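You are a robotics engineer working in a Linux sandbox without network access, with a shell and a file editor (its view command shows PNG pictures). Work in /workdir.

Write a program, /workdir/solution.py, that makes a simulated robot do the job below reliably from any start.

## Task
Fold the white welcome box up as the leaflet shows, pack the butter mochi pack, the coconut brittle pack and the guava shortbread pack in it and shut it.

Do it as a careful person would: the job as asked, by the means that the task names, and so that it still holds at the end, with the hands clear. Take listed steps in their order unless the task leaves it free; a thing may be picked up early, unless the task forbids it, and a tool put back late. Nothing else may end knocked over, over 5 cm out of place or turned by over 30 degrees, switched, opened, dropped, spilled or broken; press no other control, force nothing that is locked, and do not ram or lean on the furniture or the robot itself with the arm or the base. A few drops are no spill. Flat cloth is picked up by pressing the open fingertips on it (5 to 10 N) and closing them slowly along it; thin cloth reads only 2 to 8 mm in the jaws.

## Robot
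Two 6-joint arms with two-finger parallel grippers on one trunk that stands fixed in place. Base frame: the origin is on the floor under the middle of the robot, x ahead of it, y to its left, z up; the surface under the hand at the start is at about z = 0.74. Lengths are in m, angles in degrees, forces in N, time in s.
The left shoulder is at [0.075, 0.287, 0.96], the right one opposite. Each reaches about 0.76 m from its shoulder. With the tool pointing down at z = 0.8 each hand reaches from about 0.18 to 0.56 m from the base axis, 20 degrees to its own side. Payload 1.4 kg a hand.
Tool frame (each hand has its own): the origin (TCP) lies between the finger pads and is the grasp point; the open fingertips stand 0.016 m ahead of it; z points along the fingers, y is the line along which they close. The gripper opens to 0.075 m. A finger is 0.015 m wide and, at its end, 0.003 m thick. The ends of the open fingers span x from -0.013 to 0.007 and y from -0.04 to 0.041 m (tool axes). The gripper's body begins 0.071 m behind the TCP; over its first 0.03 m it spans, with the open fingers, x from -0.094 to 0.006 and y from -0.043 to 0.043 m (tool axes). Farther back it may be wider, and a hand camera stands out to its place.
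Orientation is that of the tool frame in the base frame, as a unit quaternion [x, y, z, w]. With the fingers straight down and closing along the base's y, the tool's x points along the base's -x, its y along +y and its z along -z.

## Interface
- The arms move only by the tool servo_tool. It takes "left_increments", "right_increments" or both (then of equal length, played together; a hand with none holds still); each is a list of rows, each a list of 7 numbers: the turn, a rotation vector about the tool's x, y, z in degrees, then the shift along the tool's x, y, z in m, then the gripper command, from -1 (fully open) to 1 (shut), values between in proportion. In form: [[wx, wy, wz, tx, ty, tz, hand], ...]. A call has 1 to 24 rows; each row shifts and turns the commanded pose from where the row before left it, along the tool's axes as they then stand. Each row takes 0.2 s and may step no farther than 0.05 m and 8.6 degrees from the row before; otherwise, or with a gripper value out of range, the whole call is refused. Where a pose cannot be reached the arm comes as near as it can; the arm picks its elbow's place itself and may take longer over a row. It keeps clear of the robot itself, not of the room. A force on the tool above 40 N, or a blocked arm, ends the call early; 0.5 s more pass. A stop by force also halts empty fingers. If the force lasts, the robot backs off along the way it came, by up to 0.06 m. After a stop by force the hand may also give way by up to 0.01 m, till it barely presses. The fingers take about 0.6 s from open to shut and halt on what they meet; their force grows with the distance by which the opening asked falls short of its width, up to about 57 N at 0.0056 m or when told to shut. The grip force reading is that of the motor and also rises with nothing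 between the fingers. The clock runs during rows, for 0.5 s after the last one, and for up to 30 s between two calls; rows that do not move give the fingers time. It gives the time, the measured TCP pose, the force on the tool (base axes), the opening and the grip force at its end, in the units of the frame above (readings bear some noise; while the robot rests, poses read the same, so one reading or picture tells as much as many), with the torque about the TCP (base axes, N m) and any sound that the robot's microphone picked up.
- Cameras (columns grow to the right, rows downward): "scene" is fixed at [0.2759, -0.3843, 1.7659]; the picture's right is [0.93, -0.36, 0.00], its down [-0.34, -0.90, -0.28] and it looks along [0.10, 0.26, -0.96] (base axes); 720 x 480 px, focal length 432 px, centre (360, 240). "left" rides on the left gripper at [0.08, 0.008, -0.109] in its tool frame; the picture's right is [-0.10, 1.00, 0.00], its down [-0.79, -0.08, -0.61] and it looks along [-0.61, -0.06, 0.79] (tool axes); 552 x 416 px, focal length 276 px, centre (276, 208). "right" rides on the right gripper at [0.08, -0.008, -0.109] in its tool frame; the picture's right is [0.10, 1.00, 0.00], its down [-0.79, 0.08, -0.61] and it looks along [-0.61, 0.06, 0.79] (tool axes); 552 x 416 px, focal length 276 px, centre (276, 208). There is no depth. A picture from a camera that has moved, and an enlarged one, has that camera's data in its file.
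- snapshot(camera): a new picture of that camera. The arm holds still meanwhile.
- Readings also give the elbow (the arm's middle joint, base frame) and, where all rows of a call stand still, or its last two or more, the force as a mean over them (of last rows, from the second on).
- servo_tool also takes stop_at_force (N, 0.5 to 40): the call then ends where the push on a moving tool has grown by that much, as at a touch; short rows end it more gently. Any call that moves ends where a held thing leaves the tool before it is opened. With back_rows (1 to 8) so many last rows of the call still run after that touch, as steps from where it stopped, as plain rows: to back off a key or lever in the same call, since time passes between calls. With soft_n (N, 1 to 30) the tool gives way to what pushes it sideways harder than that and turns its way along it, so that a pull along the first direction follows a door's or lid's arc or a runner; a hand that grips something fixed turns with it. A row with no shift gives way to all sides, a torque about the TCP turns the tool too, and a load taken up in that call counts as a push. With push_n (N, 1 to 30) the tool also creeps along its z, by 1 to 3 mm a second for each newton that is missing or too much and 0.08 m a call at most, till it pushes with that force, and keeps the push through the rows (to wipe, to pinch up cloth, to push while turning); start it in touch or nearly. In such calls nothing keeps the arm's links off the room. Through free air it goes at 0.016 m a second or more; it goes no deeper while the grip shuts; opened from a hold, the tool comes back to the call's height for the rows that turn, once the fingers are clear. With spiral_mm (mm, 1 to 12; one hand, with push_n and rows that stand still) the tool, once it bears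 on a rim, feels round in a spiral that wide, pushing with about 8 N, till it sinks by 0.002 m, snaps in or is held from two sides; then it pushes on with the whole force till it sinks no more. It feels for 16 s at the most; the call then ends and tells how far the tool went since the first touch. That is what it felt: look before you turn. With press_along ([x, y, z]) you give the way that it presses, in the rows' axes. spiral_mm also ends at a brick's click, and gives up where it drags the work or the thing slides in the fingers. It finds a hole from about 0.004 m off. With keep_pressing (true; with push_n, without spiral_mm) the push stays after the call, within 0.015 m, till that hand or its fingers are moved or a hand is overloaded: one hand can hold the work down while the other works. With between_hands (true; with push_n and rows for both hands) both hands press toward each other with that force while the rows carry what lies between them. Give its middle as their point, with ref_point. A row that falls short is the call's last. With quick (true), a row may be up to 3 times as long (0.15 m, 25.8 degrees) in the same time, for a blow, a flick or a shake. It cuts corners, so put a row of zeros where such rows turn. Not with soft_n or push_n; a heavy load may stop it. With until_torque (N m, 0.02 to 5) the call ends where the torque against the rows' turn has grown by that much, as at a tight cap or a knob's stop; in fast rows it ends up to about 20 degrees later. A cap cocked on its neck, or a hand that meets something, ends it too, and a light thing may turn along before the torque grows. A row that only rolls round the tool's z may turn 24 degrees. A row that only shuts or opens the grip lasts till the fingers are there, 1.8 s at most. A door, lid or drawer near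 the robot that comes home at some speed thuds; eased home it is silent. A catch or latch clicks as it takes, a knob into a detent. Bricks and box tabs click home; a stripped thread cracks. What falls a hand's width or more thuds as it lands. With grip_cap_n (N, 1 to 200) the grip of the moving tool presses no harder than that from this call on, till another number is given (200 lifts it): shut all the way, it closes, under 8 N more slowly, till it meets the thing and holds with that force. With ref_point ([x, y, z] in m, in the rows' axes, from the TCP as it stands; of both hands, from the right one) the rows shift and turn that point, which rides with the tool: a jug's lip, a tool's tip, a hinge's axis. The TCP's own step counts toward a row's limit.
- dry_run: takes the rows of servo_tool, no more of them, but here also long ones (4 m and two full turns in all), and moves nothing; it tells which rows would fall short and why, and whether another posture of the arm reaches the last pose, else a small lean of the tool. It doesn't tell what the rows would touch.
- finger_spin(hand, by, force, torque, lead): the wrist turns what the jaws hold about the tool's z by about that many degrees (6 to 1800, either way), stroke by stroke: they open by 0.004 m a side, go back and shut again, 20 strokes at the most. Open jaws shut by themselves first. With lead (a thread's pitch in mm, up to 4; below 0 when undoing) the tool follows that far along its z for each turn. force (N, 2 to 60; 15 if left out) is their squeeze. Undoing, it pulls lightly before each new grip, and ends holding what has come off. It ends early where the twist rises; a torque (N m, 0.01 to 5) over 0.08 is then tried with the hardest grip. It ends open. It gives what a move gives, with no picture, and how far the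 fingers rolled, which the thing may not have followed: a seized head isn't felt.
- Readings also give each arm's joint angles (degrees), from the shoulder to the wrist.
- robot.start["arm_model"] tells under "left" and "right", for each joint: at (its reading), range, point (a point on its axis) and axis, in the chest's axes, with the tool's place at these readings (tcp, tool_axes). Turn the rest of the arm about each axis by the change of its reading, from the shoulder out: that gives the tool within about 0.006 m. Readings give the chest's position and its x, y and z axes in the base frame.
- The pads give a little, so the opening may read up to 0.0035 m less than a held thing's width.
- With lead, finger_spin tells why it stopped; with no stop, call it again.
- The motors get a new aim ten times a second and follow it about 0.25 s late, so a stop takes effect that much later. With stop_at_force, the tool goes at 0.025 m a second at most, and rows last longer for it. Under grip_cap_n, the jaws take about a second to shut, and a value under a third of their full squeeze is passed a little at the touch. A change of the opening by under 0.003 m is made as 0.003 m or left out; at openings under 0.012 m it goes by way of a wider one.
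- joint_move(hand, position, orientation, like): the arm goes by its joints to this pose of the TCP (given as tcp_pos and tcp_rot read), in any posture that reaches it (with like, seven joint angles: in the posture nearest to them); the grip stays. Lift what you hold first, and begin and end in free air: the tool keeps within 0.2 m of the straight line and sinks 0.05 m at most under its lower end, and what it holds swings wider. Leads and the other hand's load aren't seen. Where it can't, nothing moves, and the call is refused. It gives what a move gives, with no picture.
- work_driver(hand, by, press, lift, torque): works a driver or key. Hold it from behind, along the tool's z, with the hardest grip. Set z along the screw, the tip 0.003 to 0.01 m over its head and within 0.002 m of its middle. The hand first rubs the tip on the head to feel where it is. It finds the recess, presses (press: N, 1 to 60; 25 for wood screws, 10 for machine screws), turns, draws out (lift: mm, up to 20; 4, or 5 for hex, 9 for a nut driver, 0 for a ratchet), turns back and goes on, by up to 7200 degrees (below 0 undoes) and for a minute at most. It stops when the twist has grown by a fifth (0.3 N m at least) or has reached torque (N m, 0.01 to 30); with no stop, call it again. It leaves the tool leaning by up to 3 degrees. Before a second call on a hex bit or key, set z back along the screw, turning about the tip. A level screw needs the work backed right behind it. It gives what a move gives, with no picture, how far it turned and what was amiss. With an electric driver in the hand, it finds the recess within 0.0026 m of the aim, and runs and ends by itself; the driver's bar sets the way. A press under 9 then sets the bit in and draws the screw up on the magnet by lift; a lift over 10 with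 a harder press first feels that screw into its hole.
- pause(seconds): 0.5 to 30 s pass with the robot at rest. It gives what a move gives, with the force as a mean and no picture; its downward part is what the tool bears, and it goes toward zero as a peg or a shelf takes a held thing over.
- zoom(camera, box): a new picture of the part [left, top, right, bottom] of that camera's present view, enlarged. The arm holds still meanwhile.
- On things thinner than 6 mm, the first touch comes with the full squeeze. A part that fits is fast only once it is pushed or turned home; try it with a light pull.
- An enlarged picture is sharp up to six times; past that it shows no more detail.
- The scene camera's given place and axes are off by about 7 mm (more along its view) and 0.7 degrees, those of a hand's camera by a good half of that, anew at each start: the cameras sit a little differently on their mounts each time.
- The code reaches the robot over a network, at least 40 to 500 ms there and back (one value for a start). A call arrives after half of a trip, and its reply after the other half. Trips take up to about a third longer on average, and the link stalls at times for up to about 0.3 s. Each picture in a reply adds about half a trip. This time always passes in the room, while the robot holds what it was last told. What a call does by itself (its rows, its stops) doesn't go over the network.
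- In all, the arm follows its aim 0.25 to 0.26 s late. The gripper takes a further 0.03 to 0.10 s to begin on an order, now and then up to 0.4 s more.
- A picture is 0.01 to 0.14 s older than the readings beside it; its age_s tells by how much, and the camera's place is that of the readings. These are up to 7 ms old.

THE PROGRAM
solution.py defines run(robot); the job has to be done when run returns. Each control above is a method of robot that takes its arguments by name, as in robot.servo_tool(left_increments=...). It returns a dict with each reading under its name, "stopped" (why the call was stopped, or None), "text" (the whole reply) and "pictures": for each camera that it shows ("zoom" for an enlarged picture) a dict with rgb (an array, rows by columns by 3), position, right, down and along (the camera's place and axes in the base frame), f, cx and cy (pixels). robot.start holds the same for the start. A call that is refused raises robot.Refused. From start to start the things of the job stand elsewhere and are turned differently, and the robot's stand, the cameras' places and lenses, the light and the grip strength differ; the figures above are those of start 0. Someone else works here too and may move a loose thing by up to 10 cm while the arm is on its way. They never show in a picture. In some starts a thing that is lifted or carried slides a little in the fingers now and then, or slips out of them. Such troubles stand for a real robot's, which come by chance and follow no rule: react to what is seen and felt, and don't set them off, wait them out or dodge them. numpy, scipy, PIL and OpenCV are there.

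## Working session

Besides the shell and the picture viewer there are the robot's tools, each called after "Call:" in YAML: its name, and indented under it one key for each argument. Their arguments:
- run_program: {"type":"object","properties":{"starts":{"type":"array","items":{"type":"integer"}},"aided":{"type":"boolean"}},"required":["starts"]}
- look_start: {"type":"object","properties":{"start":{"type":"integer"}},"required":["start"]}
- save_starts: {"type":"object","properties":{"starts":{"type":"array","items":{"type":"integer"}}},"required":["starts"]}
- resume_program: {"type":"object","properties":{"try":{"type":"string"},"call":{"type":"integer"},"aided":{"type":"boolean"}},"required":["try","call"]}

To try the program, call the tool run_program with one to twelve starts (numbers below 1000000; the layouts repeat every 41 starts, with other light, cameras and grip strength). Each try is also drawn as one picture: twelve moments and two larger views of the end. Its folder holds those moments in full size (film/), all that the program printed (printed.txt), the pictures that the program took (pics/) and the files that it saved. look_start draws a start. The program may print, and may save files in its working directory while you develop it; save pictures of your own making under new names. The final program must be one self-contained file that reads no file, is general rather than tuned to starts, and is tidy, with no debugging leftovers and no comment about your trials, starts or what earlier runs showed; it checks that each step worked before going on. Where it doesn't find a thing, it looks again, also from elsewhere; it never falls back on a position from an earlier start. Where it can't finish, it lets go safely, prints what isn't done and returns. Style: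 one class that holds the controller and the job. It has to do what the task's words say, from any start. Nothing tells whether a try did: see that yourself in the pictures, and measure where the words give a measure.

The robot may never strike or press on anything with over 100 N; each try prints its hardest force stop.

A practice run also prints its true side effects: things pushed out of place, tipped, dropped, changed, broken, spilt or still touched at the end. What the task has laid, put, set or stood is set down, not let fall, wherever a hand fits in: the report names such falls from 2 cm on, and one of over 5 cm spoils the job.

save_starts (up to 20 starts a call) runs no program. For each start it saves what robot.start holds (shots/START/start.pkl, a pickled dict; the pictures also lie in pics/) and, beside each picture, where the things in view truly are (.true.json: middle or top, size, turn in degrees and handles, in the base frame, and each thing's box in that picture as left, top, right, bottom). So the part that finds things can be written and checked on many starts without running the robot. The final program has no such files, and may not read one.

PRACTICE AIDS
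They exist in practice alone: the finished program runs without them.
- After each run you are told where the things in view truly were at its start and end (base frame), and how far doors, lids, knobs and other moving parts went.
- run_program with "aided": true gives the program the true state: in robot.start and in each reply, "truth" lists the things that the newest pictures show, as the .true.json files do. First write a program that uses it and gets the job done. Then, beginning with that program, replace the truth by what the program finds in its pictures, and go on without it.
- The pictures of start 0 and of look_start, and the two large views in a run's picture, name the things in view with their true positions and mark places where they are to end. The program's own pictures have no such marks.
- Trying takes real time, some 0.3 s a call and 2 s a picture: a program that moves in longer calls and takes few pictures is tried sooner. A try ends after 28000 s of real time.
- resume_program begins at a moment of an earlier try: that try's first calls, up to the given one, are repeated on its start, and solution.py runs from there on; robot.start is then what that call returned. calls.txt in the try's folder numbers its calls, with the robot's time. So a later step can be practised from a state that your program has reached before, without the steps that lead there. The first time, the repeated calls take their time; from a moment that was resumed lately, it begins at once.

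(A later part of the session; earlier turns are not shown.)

```bash
cd /workdir/dev; cat box.py
```

```text
from arms import *


def finger_points():
    """Points on the two shut fingers, in the tool's axes, from the middle of their tips."""
    back = np.arange(0, 0.07, 0.002)
    return np.array([(x, side * (0.003 + 0.21 * b), -b) for b in back
                     for x in (0.007, -0.008 - 0.7 * b) for side in (-1, 1)])


def gripper_points(opening):
    """Points on the gripper and its camera (mm), in the tool's axes, from the middle of the fingertips."""
    fingers = [(x, side * (opening / 2 + 3 + 0.21 * b), -b) for b in range(0, 90, 3)
               for x in np.linspace(7, -10 - 0.9 * b, 5) for side in (-1, 1)]
    return np.array(fingers + [(x, y, -112) for x in range(40, 101, 5) for y in (-22, 22)])


def pack_pose(place, grip, up=0.0):
    """The tool's pose for a pack at this place; the grip is its pitch, its lean and its shift along the pack."""
    pitch, lean, shift = grip
    axes = turn(UP, place[2])
    rot = axes @ spin([lean, 0, 0]) @ spin([0, pitch, 0]) @ frame(-UP, np.array([1.0, 0, 0]))
    height = max(7, 3 + 30 * abs(sin(lean))) + 7 * abs(sin(pitch)) + up
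    return (np.r_[place[:2], height] + axes @ [shift, 0, 0]) * MM + UP * TABLE - rot[:, 2] * TIP, rot


def vantages(name):
    """Two spots from which a crease's angle shows well: over it, and well inside it."""
    _, (_, y), (across, along), _ = CREASES[name]
    if across:
        return [(across * x, min(y + 85, 250), 90) for x in (95, -38)]
    return [(0, y - along * inside, 0) for inside in (15, 130)]


class Box(Arms):
    def pinch(self, name, over, dwell):
        """Pins a panel's parent with one finger and works the panel up with the other.

        A low panel is taken by its free edge and rocked up; one that stands is folded over and held there."""
        hand = "right"
        _, point, outward, depth = CREASES[name]
        angle = self.angle(name)
        flat, low = angle < 9, angle < 45
        inset = 6 if flat else min(66 - depth * max(cos(angle - 8), 0), depth + 8)
        opening = depth + 13 if flat else 75
        level = -0.5 - np.degrees(CARD / opening) if flat else 0
        steepest = 32 if self.along(*outward)[0] < -0.7 else 38 if flat else 44

        def pose(lean, width, pitch, side, up=0.0):
            inward = -self.along(*outward)
            axis = np.cross(UP, inward)
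            rot = turn(axis, lean) @ turn(inward, pitch) @ frame(-UP, side * axis)
            middle = self.at(*point, CARD + up) + (inward * inset - turn(axis, lean) @ inward * width / 2) * MM
            return middle - rot @ [0.007 if side * pitch < 0 else -0.008 if pitch else 0, 0, TIP], rot

        def ease(grip):
            ends = pose(level, opening, *grip, 15), pose(steepest, depth, *grip)
            return min(self.room(hand, ends), 4) - abs(grip[0]) / 20 + 0.01 * self.room(hand, ends[:1])

        pitches = (0, 8, -8) if flat else (0, 12, -12, 24, -24)
        grip = max(((pitch, side) for pitch in pitches for side in (1, -1)), key=ease)
        self.approach(hand, lambda: pose(level, opening, *grip, 4), opening)
        up = (self.touch(hand) - pose(level, opening, *grip)[0][2]) / MM
        self.note(name, grip, "ease %.1f up %.1f" % (ease(grip), up))
        load, pivot = 25, self.at(*point, CARD) - self.along(*outward) * inset * MM

        def pressed(lean, width, shove=0.0, short=0.0):
            """The tool leant about its pinned finger, with the jaws told to close this much past the width."""
            push = -load * UP - shove * self.along(*outward)
            return (*self.bearing(hand, *pose(lean, width, *grip, up), push, pivot), width - short)

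        def press(*step, gain=0.15, **options):
            nonlocal up
            self.move(hand, [pressed(*step)], **options)
            up = np.clip(up - gain * (load - self.force(hand)[2]), -8, 12)
            self.trace(name, step[0])

        up += 7
        for count in (3, 1, 1):
            press(level, opening, gain=0.3, count=count, grip_cap_n=200)
        if low:
            stalls = 0
            for _ in range(8):
                before = self.width(hand)
                press(level + 0.8 * stalls, before - 2, 0, 8, count=2, grip_cap_n=14)
                stalls += before - self.width(hand) < 1
                if stalls > flat:
                    break
            pinned, leans = self.width(hand) - depth * cos(angle), np.linspace(0, steepest - level, 9)[1:]
            rises = np.minimum(depth * sin(angle) + pinned * sin(leans), depth)
            widths = pinned * cos(leans) + np.sqrt(depth ** 2 - rises ** 2) - leans / 9
            self.move(hand, [pressed(level + lean, width, 5, 8) for lean, width in zip(leans, widths)], sweep=4.5)
            lean = steepest
        else:
            for bend in np.linspace(30, over, 8):
                x, z = 0.75 * depth * cos(bend) + inset, 0.75 * depth * sin(bend) - CARD
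                x = max(x, 9)
                lean = np.clip(np.degrees(np.arctan2(z, x)), 0, steepest)
                press(lean, x / cos(lean), np.interp(bend, (50, 110, 150, 175), (0, 9, 9, 5)), count=2, grip_cap_n=30)
        self.wait(4 if low else dwell)
        self.trace(name, 99)
        load = 16
        self.move(hand, [pressed(lean, width, 2) for width in np.linspace(self.width(hand), 75, 11)[1:]], grip_cap_n=200)
        self.lift(hand, 20)
        self.measure(hand, vantages(name), {name: (max(int(angle) - 12, -2), 116, 2)})
        print()

    def crease(self, name, x, over, dwell, rest):
        """With the box at this x, folds a panel up from the desk and bends it over, so that it stays standing."""
        for attempt in range(10):
            self.station(x, 25 if attempt else 10)
            self.pinch(name, over, dwell)
            if self.angle(name) > rest:
                return
        raise RuntimeError("the %s would not fold up" % name)

    def station(self, x, within=10):
        """Brings the box to this x in its row, square to the robot as soon as it has a wall to be moved by."""
        centre = np.array([x, self.row])
        if self.angle("right side") > 55:
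            self.carry(centre, 180, within)
        else:
            self.slide(centre, max(within, 18))

    def slide(self, centre, within):
        """Slides the flat blank over the table with two fingertips pressed on its base."""
        hand = "right"
        for _ in range(3):
            if np.linalg.norm(centre - self.shape[:2] * MM) < within * MM:
                return
            self.approach(hand, lambda: (self.at(25, 0, 8) + UP * TIP, frame(-UP, self.along(1, 0))), 75)
            self.touch(hand)
            p, rot = self.pose(hand)
            way = np.r_[centre - self.shape[:2] * MM, 0]
            length = np.linalg.norm(way) / MM
            twist = np.clip(wrap(180 - self.shape[2]), -0.3 * length, 0.3 * length)
            self.move(hand, [self.bearing(hand, p, rot, -20 * UP)])
            self.move(hand, [self.bearing(hand, p + way * s, turn(UP, twist * s) @ rot, 12 * unit(way) - 20 * UP)
                             for s in np.linspace(0, 1.1, 7)], count=2)
            self.trace("right side", 0)
            self.shape[:3] += *(self.pose(hand)[0] - p)[:2] / MM, twist / 2
            self.lift(hand, 80)
            self.look(hand)

    def carry(self, centre, yaw, within):
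        """Moves the box over the table by the side wall that faces the robot."""
        hand = "right"

        def poses(side):
            way, twist = np.r_[centre - self.shape[:2] * MM, 0], wrap(yaw - self.shape[2])
            p, middle = self.at(88.5, 0, 18) + UP * TIP, self.at(0, 0)
            return [(middle + way * s + turn(UP, twist * s) @ (p - middle),
                     turn(UP, twist * s) @ frame(-UP, self.along(0, side))) for s in np.linspace(0, 1, 6)]

        for _ in range(3):
            if np.linalg.norm(centre / MM - self.shape[:2]) < within and abs(wrap(yaw - self.shape[2])) < within / 2:
                return
            side = max((1, -1), key=lambda side: self.room(hand, poses(side)))
            self.approach(hand, lambda: (poses(side)[0][0] + self.along(1, 0) * 6 * MM, poses(side)[0][1]), 40)
            self.move(hand, [(*poses(side)[0], 0)], count=6, grip_cap_n=25)
            if self.width(hand) > 1:
                self.move(hand, poses(side), step=0.012, sweep=4)
                self.follow(hand, poses(side)[-1:], tries=3, sink=0)
                self.shape[:3] = *centre / MM, yaw
            self.jaws(hand, 30, count=2, grip_cap_n=200)
            self.lift(hand, 50)
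            self.measure(hand, vantages("right side")[1:], {"right side": (50, 104, 2)})

    def apart(self, hand, poses, least):
        """An orientation, leaning away from the other hand, with which all of poses(orientation) are in reach."""
        side = 1 if hand == "right" else -1
        away = unit((poses(np.eye(3))[0][0] - self.shoulder(hand)) * [1, 1, 0])
        best = -np.inf, None
        for more in range(0, 56, 4):
            rot = frame(self.along(0, side) * -np.tan(np.radians(least)) + away * np.tan(np.radians(more)) - UP,
                        self.along(1, 0))
            way = poses(rot)
            spare = self.room(hand, [(way[0][0] + UP * 45 * MM, way[0][1])] + way)
            if spare > best[0]:
                best = spare + 1, rot
            if spare > 8:
                break
        return best[1]

    def hold(self, hand, x, y):
        """Pins the base to the table with the shut fingers."""
        def pose(rot):
            return self.at(x, y, CARD + 5) - rot[:, 2] * TIP, rot

        rot = self.apart(hand, lambda rot: [pose(rot)], 18)
        self.approach(hand, lambda: pose(rot), 0)
        self.touch(hand)
        self.bear_down(hand)
        self.trace("right side", 0, hand)

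    def withdraw(self, hand):
        """Takes a hand up and out of the other one's way."""
        if self.pose(hand)[0][2] < 0.86:
            self.lift(hand, 70)
        p = self.at(40, 230 if hand == "right" else -320, 200)
        self.hover(hand, p, frame(-UP, self.along(1, 0)), self.opening[hand])

    def bend_over(self, name, over):
        """Pushes a standing side over and down with the shut right fingers, so that it springs back to square."""
        hand, first, depth = "right", min(self.angle(name) - 8, 80), CREASES[name][3]

        def pose(angle, rot, clear=0.0):
            hinge, out, _, normal = self.panel(name, angle)
            radius, points = depth - np.interp(angle, (70, 135), (18, 12)), finger_points() @ rot.T
            points = points[points @ out < (depth + 1 - radius) * MM + max(0, np.min(points @ out))]
            tip = hinge + (self.along(0, 1) * 50 + out * radius - normal * (CARD / 2 + clear)) * MM
            return tip - normal * np.max(points @ normal) - rot[:, 2] * TIP, rot

        angles = np.linspace(first, 135, 6)[1:]
        rot = self.apart(hand, lambda rot: [pose(first, rot, 7)] + [pose(a, rot) for a in angles], 10)
        self.approach(hand, lambda: pose(first, rot, 7), 0)
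        self.follow(hand, [pose(a, rot) for a in angles])
        lead = 0.0
        for angle, push in np.linspace((135, 6), (over, 22), 8)[1:]:
            _, out, _, normal = self.panel(name, angle)
            p, lateral = pose(angle, rot)[0], min(push + 2, 18)
            self.move(hand, [self.bearing(hand, p + out * lead, rot, normal * [lateral, lateral, push])], count=2)
            lead = np.clip(lead + 0.5 * (p - self.pose(hand)[0]) @ out, -8 * MM, 8 * MM)
            self.trace(name, angle)
            self.note("%.0f" % (lead / MM))
        self.wait(4)
        self.move(hand, [pose(a, rot, 4) for a in (135, 110, 92)], count=2)
        self.lift(hand)
        front, back = (ear for ear in CREASES if CREASES[ear][0] == name)
        self.measure(hand, vantages(name), {name: (64, 108, 2), back: (-60, 10, 4)})
        self.shape = self.bent({front: self.angle(back)})
        print()

    def fold_ear(self, name, hand, over=160):
        """Sweeps an ear in and far past square with the shut fingers, while the other hand holds the base."""
        wall, (side, end), _, length = CREASES[name]
        sign = np.sign(side)

        def pose(angle, rot, clear=0.0):
            height = np.interp(angle, (0, 60, 150), (12, 22, 11))
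            radius = np.interp(angle, (30, 90), (length - 10, 38))
            hinge = self.at(sign * (88 + 45 * cos(self.angle(wall)) * (1 if clear else 0.4)), end, height)
            if sign > 0:
                rot = rot @ turn(UP, -np.sign(end) * np.interp(angle, (30, 150), (-45, 0)))
            else:
                pitch = np.degrees(np.arcsin(rot[:, 2] @ self.along(-1, 0)))
                rot = turn(self.along(0, 1), max(0, np.interp(angle, (20, 100), (0, 25)) - pitch)) @ rot
            fold = turn(UP, sign * np.sign(end) * angle)
            out, normal = fold @ self.along(0, end), fold @ self.along(-sign, 0)
            points = finger_points() @ rot.T
            points = points[points[:, 2] < (48 - height if clear else 42 - height) * MM]
            tip = (hinge + out * (radius * MM - np.mean(points @ out))
                   - normal * ((CARD / 2 + clear) * MM + np.max(points @ normal)))
            return tip - rot[:, 2] * TIP, rot

        first = min(self.angle(name) - 5, 80)
        angles = np.r_[np.arange(first + 20, over - 8, 24), over, over]
        rot = self.apart(hand, lambda rot: [pose(first, rot, 9)] + [pose(a, rot) for a in angles[::2]], 10)
        self.approach(hand, lambda: pose(first, rot, 9), 0)
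        self.follow(hand, [pose(a, rot) for a in angles])
        self.move(hand, [pose(a, rot, 4) for a in (120, 85)])
        self.lift(hand, 50)
        self.measure(hand, [(np.clip(side, -20, 65), 1.7 * end, 0)], {name: (-60, 112, 2)})
        print()

    def front_pose(self, u, z, lean, width, pitch):
        """The left tool with its inner fingertip u inside the front crease and z over the table."""
        rot = turn(self.along(0, 1), pitch) @ turn(self.along(1, 0), lean) @ frame(-UP, self.along(1, 0))
        inner = np.sign(rot[:, 1] @ self.along(0, 1)) * rot[:, 1]
        return self.at(0, u - 91.5, z) - inner * width / 2 * MM - rot[:, 2] * TIP, rot, width

    def front_way(self, rows):
        """The left tool's poses for rows of front_pose, pitched outward as far as the arm needs to reach them."""
        for pitch in range(0, 44, 4):
            way = [self.front_pose(*row, pitch) for row in rows]
            if self.room("left", way) > 7:
                break
        return way

    def wall_grip(self, y, out=0.0):
        """The right tool's pose for gripping the side wall that faces the robot."""
        p = self.at(88.5 + out, y, 18) + UP * TIP
        return p, max((frame(-UP, self.along(0, side)) for side in (1, -1)), key=lambda rot: self.room("right", [(p, rot)]))

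    def fold_sides(self):
        self.survey(PACKS)
        rows = [row for row in self.shape[1] - np.arange(0, 41, 10) if row == self.shape[1] or row > -250]
        self.row = max(rows, key=lambda row: min(self.gap(np.array([400, row, 180])), 6)) * MM
< truncated lines 289-483 >
....3, 0.12, 0.14], *choice)
                   for choice in itertools.product(pitches, leans, (0, -21, 21), skews)]
        for (cost, *grip, skew), flip in itertools.product(sorted(choices), (0, 180)):
            start, opening = self.places[name] + [0, 0, flip], width + 18 + abs(skew) / 2
            start += grip[2] * (turn(UP, start[2]) - turn(UP, start[2] + skew))[:, 0] + [0, 0, skew]
            first = pack_pose(start, grip, self.floor(name))
            if cost >= best[0] or self.room(hand, [first, pack_pose(start, grip, 32)]) < 4:
                continue
            free = self.clearance(name, first, opening)
            for (rank, goal), around in itertools.product(enumerate(goals if free > -2 else []), (0, 180)):
                twist = (goal[2] - start[2] + 90) % 180 - 90
                end = np.r_[goal[:2], start[2] + twist - around * np.sign(twist)]
                last, total = pack_pose(end, grip, CARD), cost + 0.8 * max(0, 6 - free) + abs(end - start)[2] / 180 + rank / 6
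                if (total < best[0] and self.room(hand, [last]) > 4 and self.clearance(name, last, width + 2) > 1
                        and self.room(hand, [first, *self.pack_way(start, end, grip), last]) > 3):
                    best = total, (hand, grip, start, end, opening)
        return best[1]

    def plan(self, name):
        """A route for a pack: into the box, or else to the free strip before it, which both hands reach."""
        stages = []
        for y, x in itertools.product((-150, -136, -200), (0, -50, 50, -100)):
            stage = np.r_[self.at(x, y)[:2] / MM, self.shape[2]]
            rim = np.linspace(*pack_corners(name, stage)[[[0, 3], [1, 2]], :2], 9).reshape(-1, 2)
            gaps = [outside(pack_corners(other, self.places[other])[:4, :2], rim).min() for other in set(PACKS) - {name}]
            if min(gaps) > 14 and np.linalg.norm(self.places[name][:2] - stage[:2]) > 25:
                stages.append(stage)
        ways = [(hand, self.slot(name)[:1], (0, 10, -10, 20)) for hand in ("right", "left")]
        ways += [(hand, stages, (0, 12, -12, 24, -24, 34, 44), (0, 10, -10), (0, 22, -22)) for hand in HANDS]
        return next(filter(None, (self.route(name, *way) for way in ways)), None)

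    def floor(self, name):
        """How high over the desk a pack lies (mm)."""
        return CARD * (np.abs(self.footprint(name).mean(0)).max() < 80)

    def transfer(self, name, hand, grip, start, end, opening):
        """Takes a pack with a light grip and sets it down at the end of its route."""
        width = PACKS[name][0][0]
        self.travel(hand, *pack_pose(start, grip, 34 + 8 * self.floor(name)), opening)
        self.follow(hand, [pack_pose(start, grip, self.floor(name) + up) for up in (28, 22, 10, 0)])
        self.move(hand, [(*self.command[hand], 0)], count=8, grip_cap_n=5)
        self.note("held %.1f" % self.width(hand), self.reading[hand + "_grip_force"])
        if abs(self.width(hand) - width) < 6 and self.move(hand, self.pack_way(start, end, grip), step=0.015, sweep=5):
            ends = [end]
            if np.linalg.norm(end[:2] - self.shape[:2]) < 90:
                self.glance(hand)
                ends = [np.r_[place[:2], end[2] + (place[2] - end[2] + 90) % 180 - 90] for place in self.slot(name)]
            way = [(ends[0], up) for up in (61, 45, 28)] * (len(ends) - 1) + [(ends[0], 12), (ends[-1], 6)]
            self.follow(hand, [pack_pose(place, grip, up) for place, up in way], tries=2)
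            self.follow(hand, [pack_pose(ends[-1], grip, 2 * (len(ends) - 1) - 0.5)], tries=2)
            self.note("w %.1f F %.0f" % (self.width(hand), self.force(hand)[2]))
            self.places[name] = ends[-1]
        self.jaws(hand, min(75, max(self.width(hand), width) + 7), count=4)
        self.lift(hand, 70)

    def find(self, hand, name, rot):
        """Looks for a pack from over its last place, or from as near as the upright hand comes; else all around."""
        out = np.r_[self.places[name][:2] * MM, 0] - self.shoulder(hand)
        short = max(0, np.linalg.norm(out) - 0.47)
        spot = self.shoulder(hand) + out - unit(out) * short + UP * (0.865 + short / 2)
        self.hover(hand, spot, frame(-UP, -out if short > 0.05 else rot[:, 0]), 75)
        view = self.view(hand)
        if np.linalg.norm(self.places[name][:2] - self.shape[:2]) < 90:
            self.glance(hand)
        if name not in self.spot_packs(view):
            self.aside("right")
            self.survey([name])

    def pack(self):
        """Puts the packs in the box in their order; one that blocks the way goes first."""
        self.station(0.43, 15)
        self.park("right")
        self.survey(PACKS)
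        for _ in range(24):
            left = [name for name in PACKS if not self.stowed(name)]
            name, plan = next(((name, plan) for name in left for plan in [self.plan(name)] if plan), (None, None))
            if not plan:
                break
            hand, grip, start = plan[:3]
            self.note(name, hand, grip, start, plan[3])
            self.aside("left" if hand == "right" else "right")
            self.find(hand, name, pack_pose(start, grip)[1])
            plan = self.plan(name)
            if plan and plan[0] == hand and np.linalg.norm(self.places[name][:2] - start[:2]) < 30:
                self.transfer(name, *plan)
                self.find(hand, name, self.command[hand][1])
                self.note(self.footprint(name).mean(0))
                print()
        if left:
            raise RuntimeError("the %s could not be packed" % " and the ".join(left))

    def aside(self, hand):
        """Parks a hand unless it is far from the box and the packs."""
        if self.pose(hand)[0][1] * (1 if hand == "left" else -1) < 0.36:
            self.park(hand)

    # ---------------------------------------------------------------- shutting

    def fold_flap(self):
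        self.row = np.clip(-0.08, self.shape[1] * MM + 0.05, self.shape[1] * MM + 0.12)
        self.aside("left")
        self.crease("lid flap", 0.41, 98, 5, 56)

    def fold_wings(self):
        self.crease("left lid wing", 0.41, 164, 3, 89)
        self.crease("right lid wing", 0.44, 164, 3, 89)

    def lid_point(self, wall, lid, x, s, out):
        """A point s from the lid's crease and so far out from its inner face, at these angles."""
        rot, shift = (part[PANELS.index("lid")] for part in layout(self.bent({"back wall": wall, "lid": lid})))
        return (rot @ [x, CREASES["lid"][1][1] + s, CARD / 2 + out] + shift) * MM

    def measure_lid(self):
        """Gives the sum of the back wall's and the lid's angles: 180 when the box is shut.

        A shut lid's rims lie on the tray's, so it is the packs that tell whether the box is open."""
        self.hover("right", self.at(40, -10, 290), frame(-UP, self.along(1, 0)), 75, 0.99)
        if len(self.spot_packs(self.look("right", "back wall"))) > 1:
            ranges = {"back wall": (0, 72, 4), "lid": (0, 64, 2)}
        else:
            ranges = {"back wall": (78, 95, 4), "lid": (50, 100, 2)}
        self.measure("right", [(50, 30, 0), (50, 190, 0)], ranges, 290)
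        return self.angle("back wall") + self.angle("lid")

    def steady(self):
        """Sets the shut left fingers against the front wall, so that the box cannot slide while the lid goes up."""
        rows = [(-18, 35, 40, 0), (-10, 25, 40, 0), (-3, 25, 40, 0)]
        self.approach("left", lambda: self.front_way(rows)[0], 0)
        self.follow("left", self.front_way(rows)[1:])

    def raise_lid(self):
        """Stands the back wall and the lid up by the near wing, which swivels between the fingers, so that they stay raised."""
        hand = "right"

        def pose(wall, lean):
            swivel = turn(self.along(1, 0), lean * wall / 85 - wall) @ frame(-UP, self.along(0, 1))
            return self.lid_point(wall, 0, 79, 105, 28), turn(self.along(1, 0), wall) @ turn(self.along(0, 1), -7) @ swivel

        for _ in range(3):
            first, angles = self.angle("back wall"), np.linspace(self.angle("back wall"), 85, 7)
            lean = next((lean for lean in range(55, 25, -5) if self.room(hand, [pose(a, lean) for a in angles]) > 6), 25)
            self.note("lean", lean)
            self.approach(hand, lambda: pose(first, lean), 36, 0.87)
            self.jaws(hand, 0, count=5, grip_cap_n=14)
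            if self.width(hand) > 1:
                self.follow(hand, [pose(a, lean) for a in angles[1:]])
                self.wait(4)
                self.follow(hand, [pose(a, lean) for a in (65, 45)])
            self.jaws(hand, 36, count=3, grip_cap_n=200)
            p, rot = self.command[hand]
            self.move(hand, [(p - rot[:, 2] * 50 * MM, rot)])
            if self.measure_lid() > 25:
                return
        raise RuntimeError("the lid would not stay raised")

    def lid_pose(self, wall, lid, clear=0.0):
        """The right tool with its shut fingers on the lid's outer face."""
        total = wall + lid
        rot = turn(self.along(1, 0), np.interp(total, (15, 50, 90, 160), (-43, -37, -25, -28))) @ frame(-UP, self.along(1, 0))
        s = np.interp(total, (15, 45, 90, 150), (150, 140, 120, 95))
        hinge = self.lid_point(wall, lid, 0, 0, 0)
        out, normal = unit(self.lid_point(wall, lid, 0, 1, 0) - hinge), unit(self.lid_point(wall, lid, 0, 0, 1) - hinge)
        rot = self.eased("right", hinge + out * s * MM + UP * 0.03, rot)
        near = finger_points() @ rot.T
        near = near[near @ out < (174 - s) * MM + max(0, np.min(near @ out))]
        tip = hinge + out * s * MM - normal * ((CARD / 2 + clear) * MM + np.max(near @ normal))
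        return tip - rot[:, 2] * TIP, rot

    def swing_lid(self):
        """Goes under the raised lid with the right fingers and pushes it over, till it stands ajar over the box."""
        hand, wall, lid = "right", self.angle("back wall"), self.angle("lid")
        p, rot = self.lid_pose(wall, lid, 10)
        self.travel(hand, p + self.along(0, 1) * 42 * MM, rot, 0, 0.91)
        self.follow(hand, [(p, rot)])
        way = [self.lid_pose(*angles) for angles in np.linspace((wall, lid), (90, max(lid, 30)), 8)]
        way += [self.lid_pose(90, angle) for angle in (40, 50, 58, 66) if angle > lid]
        self.shape = self.bent({"back wall": 90, "lid": 66})
        return self.follow(hand, way, most=18)

    def tuck_way(self, rows):
        """The left tool's poses for rows of: y and z of the outer fingertip, y of the inner one, the lid's slope under it."""
        def pose(y, z, inner, slope, pitch):
            top = 51.2 + (91.5 - inner) * np.tan(np.radians(slope))
            lean, width = np.degrees(np.arctan2(top - z, inner - y)), np.hypot(top - z, inner - y)
            return self.front_pose(inner + 91.5, top + 7.5 * sin(pitch), lean, width, pitch)

        for pitch in range(0, 44, 4):
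            way = [pose(*row, pitch) for row in rows]
            if self.room("left", way) > 7:
                break
        return way

    def tuck(self):
        """One left finger holds the lid down while the other tucks the flap in; the right fingers back the box up."""
        rows = [(-190, 122, -122, 24), (-119, 120, -51, 33), (-118, 98, -48, 26), (-118, 80, -47, 20),
                (-96, 66, -35, 18.5), (-80, 61, -26, 17.5), (-68, 60, -20, 17),
                (-70, 59, -20, 13), (-77, 59, -22, 9), (-88, 60, -26, 4), (-100, 57, -31, 0)]
        p, rot = self.pose("left")
        self.move("left", [(p + UP * 2 * MM, rot), (p - rot[:, 2] * 60 * MM, rot)], count=2)
        self.travel("left", *self.tuck_way(rows)[0], 0.88)
        self.glance("left", "back wall")
        way = self.tuck_way(rows)
        self.follow("left", way[1:4])
        self.state()
        p, rot = self.pose("right")
        self.move("right", [(p + UP * 25 * MM, rot), (p + UP * 25 * MM + self.along(0, 1) * 0.1, rot)])
        rot = self.eased("right", self.at(0, 100, 80), turn(self.along(1, 0), -35) @ frame(-UP, self.along(1, 0)))
        self.follow("right", [(self.at(0, y, z) - rot[:, 2] * TIP, rot) for y, z in ((125, 60), (118, 38), (104, 38), (95, 38))])
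        self.state()
        self.follow("left", way[4:7], tries=2)
        self.follow("left", way[7:])
        self.state()
        self.wait(8)

    def press_lid(self):
        """Presses a lid that stands a little ajar right down."""
        def way(rot):
            return [(self.at(0, -60, z) - rot[:, 2] * TIP, rot) for z in (100, 85, 70, 60, 54, 50, 47)]

        rot = self.apart("left", way, 5)
        self.approach("left", lambda: way(rot)[0], 0, 0.87)
        self.follow("left", way(rot)[1:], most=16)
        self.wait(8)

    def shut(self):
        """Raises the lid, swings it over and tucks it in, till it stays shut with the hands clear."""
        total = 0
        self.station(0.43, 25)
        for _ in range(5):
            if total > 155:
                self.press_lid()
            else:
                self.steady()
                if total <= 25:
                    self.raise_lid()
                if self.swing_lid():
                    self.tuck()
            self.lift("left", 70)
            self.park("left", 0.88)
            if total <= 155:
                self.shift("right", self.along(0, 1) * 35 * MM)
                self.lift("right", 80)
            self.park("right", 0.88)
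            self.shape = self.bent({"back wall": 90, "lid": 90, "lid flap": 88})
            self.wait(10)
            total = self.measure_lid()
            self.state()
            if total > 173:
                self.park("right", 0.95)
                return
            self.shape = self.bent({"lid flap": 70})
        raise RuntimeError("the lid would not stay shut")

    # ---------------------------------------------------------------- the job

    def let_go(self):
        """Opens both hands a little where they are and takes them away."""
        for hand in HANDS:
            self.sent[hand], self.command[hand] = self.read(hand), self.pose(hand)
            self.jaws(hand, self.width(hand) + 10, count=4)
            self.lift(hand, 80)
        for hand in HANDS:
            self.park(hand, 0.9)

    def work(self):
        stages = {"folding the box up": (self.find_blank, self.calibrate, self.fold_sides, self.square_sides,
                                         self.fold_ears, self.reach_under, self.roll_front),
                  "packing it": (self.pack,),
                  "shutting it": (self.fold_flap, self.fold_wings, self.shut)}
        for done, steps in enumerate(stages.values()):
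            try:
                for step in steps:
                    step()
            except (RuntimeError, self.robot.Refused) as trouble:
                print("Not done: %s (%s)." % (", ".join(list(stages)[done:]), trouble))
                self.let_go()
                return
        print("The box is folded, packed and shut.")
```

```bash
cd /workdir/dev; sed -n 286,486p box.py
```

```text
        self.survey(PACKS)
        rows = [row for row in self.shape[1] - np.arange(0, 41, 10) if row == self.shape[1] or row > -250]
        self.row = max(rows, key=lambda row: min(self.gap(np.array([400, row, 180])), 6)) * MM
        self.note("row", self.row)
        self.crease("right side", min(0.45, self.shape[0] * MM), 135, 4, 62)
        self.crease("left side", 0.40, 135, 4, 62)

    def square_sides(self):
        """Bends both sides far over, while the left hand holds the base, so that they stand square."""
        self.station(np.interp(self.row, (-0.26, -0.19), (0.385, 0.415)))
        for name, x in (("right side", 0), ("left side", 42)):
            self.withdraw("right")
            if self.holder:
                self.lift("left")
            self.hold("left", x, -40)
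            for over in (157, 162, 166):
                self.bend_over(name, over)
                if self.angle(name) > 89:
                    break
            else:
                raise RuntimeError("the %s would not stand square" % name)

    def fold_ears(self):
        for end, pusher in (("back", "right"), ("front", "left")):
            if end == "front":
                self.withdraw("left")
                self.hold("right", 0, 40)
            for name in ("right %s ear" % end, "left %s ear" % end):
                for _ in range(4):
                    self.fold_ear(name, pusher)
                    if self.angle(name) > 76:
                        break
                else:
                    raise RuntimeError("the %s would not fold in" % name)
        self.withdraw("right")
        self.shape = self.bent({side: min(self.angle(side), 87) for side in ("right side", "left side")})

    def reach_under(self):
        """Tips the tray back by its near wall and slips the left fingers under the inner wall's free end."""
        rows = [(-116, 30, 53, 0), (-92, 29, 53, 0), (-70, 29, 53, 0), (-69, 46, 46, 0), (-58, 60, 38, 0), (-38, 72, 33, 0),
                (-20, 76, 30, 0), (-60, 62, 38, 0), (-110, 55, 40, 0)]
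        self.station(np.interp(self.row, (-0.26, -0.19), (0.385, 0.415)), 35)
        self.hover("left", *self.front_way(rows)[0])
        self.look("left")
        way = self.front_way(rows)
        self.approach("right", lambda: self.wall_grip(0, 2), 45)
        p, rot = self.wall_grip(0)
        self.move("right", [(p, rot, 0)], count=6, grip_cap_n=30)
        hinge, tilt = self.at(0, 91.5), turn(self.along(1, 0), -13)
        self.move("right", [(hinge + tilt @ (p - hinge) + UP * 3 * MM, tilt @ rot)], count=5)
        self.state()
        self.travel("left", *way[0])
        self.follow("left", way[1:3])
        self.move("right", [(p, rot)], count=5)
        self.follow("left", way[3:7])
        self.wait(4)
        self.move("left", way[7:])
        self.jaws("right", 40, count=2, grip_cap_n=200)
        self.lift("right")
        self.measure("left", [(0, -170, 0)], {"front wall": (0, 70, 2)})

    def roll(self, rows):
        """Takes the inner wall over the ears along these rows, clamps it to the front wall and draws it down."""
        hand = "left"
        rows = rows + [(21, 34, 17, 45), (18, 23, 10, 37), (16, 13, 4, 32), (15, 6, 2, 30), (15, 18, 2, 30)]
        self.withdraw(hand)
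        self.hold("right", 0, 45)
        self.hover(hand, *self.front_way(rows)[0])
        self.glance(hand, "front wall")
        *way, high = self.front_way(rows)
        self.approach(hand, lambda: way[0], way[0][2])
        self.follow(hand, way[1:-5])
        self.follow(hand, way[-5:], limit=0)
        self.jaws(hand, 4, count=7)
        self.trace("wall top", 0, hand)
        for opening in (8.2, 7.2, 8.2):
            if "click" not in self.heard:
                self.jaws(hand, 16, count=3)
                self.trace("wall top", 100, hand)
                self.move(hand, [(*high[:2], 16), (*high[:2], 4), (*high[:2], opening)], count=4)
                self.trace("wall top", 101, hand)
                top = self.pose(hand)[0][2]
                for _ in range(10):
                    if "click" in self.heard or self.force(hand)[2] > 26:
                        break
                    self.shift(hand, -UP * 2.5 * MM)
                    self.trace("wall top", (top - self.pose(hand)[0][2]) / MM, hand)
                self.move(hand, [(self.pose(hand)[0] - UP * 2 * MM, high[1])])
        self.jaws(hand, 30, count=3)
        self.lift(hand)
        self.withdraw(hand)
        self.lift("right")
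        self.shape = self.bent({"front wall": 90, "wall top": 85, "inner wall": 92, "right side": 90, "left side": 90,
                                "right front ear": 90, "left front ear": 90})

    def seat(self):
        """Presses the wall top down, so that the tabs go right home."""
        hand = "right"
        rot = turn(self.along(1, 0), -7) @ frame(-UP, self.along(0, 1))
        self.approach(hand, lambda: (self.at(0, -84.5, 57) - rot[:, 2] * TIP, rot), 0)
        self.touch(hand)
        p = self.pose(hand)[0]
        for load in (14, 22):
            self.move(hand, [self.bearing(hand, p, rot, -load * UP)], count=2)
            self.trace("wall top", load)
        self.lift(hand)

    def roll_front(self):
        """Stands the front wall up and rolls the inner wall over till its tabs click; again if it springs back."""
        angle, self.heard = self.angle("front wall"), ""
        rows = [(-104 * cos(angle) - 14, 100 * sin(angle) - 10, 42, 0), (-58, 60, 38, 0), (-41, 72, 31, 20),
                (-21, 79, 28, 50), (-1, 80, 28, 58), (17, 76, 28, 58), (30, 66, 28, 58), (30, 54, 26, 56), (24, 44, 23, 52)]
        for _ in range(4):
            if self.angle("wall top") > 30:
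                rows = [(-12, 76, 30, 75), (10, 76, 30, 75), (35, 72, 30, 70), (46, 64, 30, 58), (38, 52, 26, 50), (27, 42, 21, 46)]
            self.roll(rows)
            self.seat()
            if "click" in self.heard:
                self.shape = self.bent({"wall top": 93, "inner wall": 86})
                return
            self.shape = self.bent({"front wall": 50, "wall top": 54, "inner wall": 57})
        raise RuntimeError("the front wall's tabs did not click home")

    # ---------------------------------------------------------------- packing

    def spot_packs(self, view):
        """Notes the places of the packs that a view shows plainly, and gives their names."""
        found = {name: find_pack(view, name) for name in PACKS}
        seen = {name: place for name, (place, share) in found.items() if share > 0.75}
        self.places.update(seen)
        return set(seen)

    def survey(self, names):
        """Looks for these packs with the left hand from several sides, and last with the scene camera."""
        missing = set(names)
        for x, y, roll in ((0.47, 270, 0), (0.44, 330, 60), (0.44, 170, -60), (0.44, 60, 0)):
            spot = np.array([x, (self.shape[1] + y) * MM, 0.94])
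            self.hover("left", spot, frame(-UP, turn(UP, roll) @ [-1, 0, 0]), 75)
            missing -= self.spot_packs(self.view("left"))
            if not missing:
                break
        self.park("left")
        if missing:
            missing -= self.spot_packs(self.overview(np.array([0.45, 0.0, TABLE]), (300, 380)))
        if missing:
            raise RuntimeError("the %s is not to be seen" % " and the ".join(missing))

    def gap(self, goal):
        """How near (mm) the flat blank comes to the packs on its way to this place and turn."""
        way = np.linspace(self.shape[:3], goal, 8)
        rims = np.vstack([RIM_PLACE @ turn(UP, yaw)[:2, :2].T + (x, y) for x, y, yaw in way])
        return min(outside(pack_corners(*entry)[:4, :2], rims).min() for entry in self.places.items())

    def footprint(self, name):
        """The corners of a pack in the box's frame (mm)."""
        return (pack_corners(name, self.places[name])[:4, :2] - self.shape[:2]) @ self.axes()[:2, :2]

    def stowed(self, name):
        """Whether a pack lies square in the box, clear of where the lid's wings and flap will go."""
        x, y = self.footprint(name).T
        return np.abs(x).max() < 75 and -82 < y.min() and y.max() < 90 and np.ptp(y) < PACKS[name][0][0] + 20

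    def slot(self, name):
        """The places where a pack is lowered into the box, behind those that lie there, and to which it is slid."""
        behind = max([-75] + [self.footprint(other)[:, 1].max() for other in PACKS if other != name and self.stowed(other)])
        half = PACKS[name][0][0] / 2
        ys = min(behind + 18 + half, 80 - half), min(behind + 7 + half, 80 - half)
        return [np.r_[self.at(-3, y)[:2] / MM, self.shape[2]] for y in ys]

    def clearance(self, name, pose, opening):
        """How far (mm) the gripper stays from the box and from the packs other than this one."""
        points = (pose[0] + pose[1][:, 2] * TIP) / MM + gripper_points(opening) @ pose[1].T
        gaps = []
        for panel, rot, shift in zip(PANELS, *layout(self.shape)):
            local = (points - shift) @ rot
            gaps.append(np.maximum(outside(outline(panel), local[:, :2]), np.abs(local[:, 2] - CARD / 2) - CARD / 2).min())
        for other in set(PACKS) - {name}:
            corners = pack_corners(other, self.places[other])
            gaps.append(np.maximum(outside(corners[:4, :2], points[:, :2]), points[:, 2] - corners[4, 2]).min())
        return min(gaps)

    def pack_way(self, start, goal, grip):
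        """The tool's poses that carry a pack from place to place: low over the desk, higher over the box's walls."""
        places = np.linspace(start, goal, 3 + int(max(np.linalg.norm((goal - start)[:2]) / 25, abs(goal - start)[2] / 20)))
        near = np.array([outside(pack_corners(next(iter(PACKS)), place)[:4, :2], self.walls()).min() < 35
                         or np.linalg.norm(place[:2] - self.shape[:2]) < 100 for place in places])
        return [pack_pose(place, grip, 61 if high else 32) for place, high in zip(places, near)]

    def walls(self):
        """Points (mm) along the tray's walls."""
        return np.array([self.at(*point)[:2] / MM for s in range(-90, 91, 10) for point in ((s, -92), (s, 90), (88, s), (-88, s))])

    def route(self, name, hand, goals, pitches, leans=(0,), skews=(0,)):
        """The plainest way for this hand to take a pack to one of the goals: hand, grip, start, end and opening.

        Jaws that come down askew turn the pack as they shut."""
        width, best = PACKS[name][0][0], (np.inf, None)
        choices = [(np.abs(choice) @ [0.1, 0.3, 0.12, 0.14], *choice)
                   for choice in itertools.product(pitches, leans, (0, -21, 21), skews)]
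        for (cost, *grip, skew), flip in itertools.product(sorted(choices), (0, 180)):
            start, opening = self.places[name] + [0, 0, flip], width + 18 + abs(skew) / 2
```

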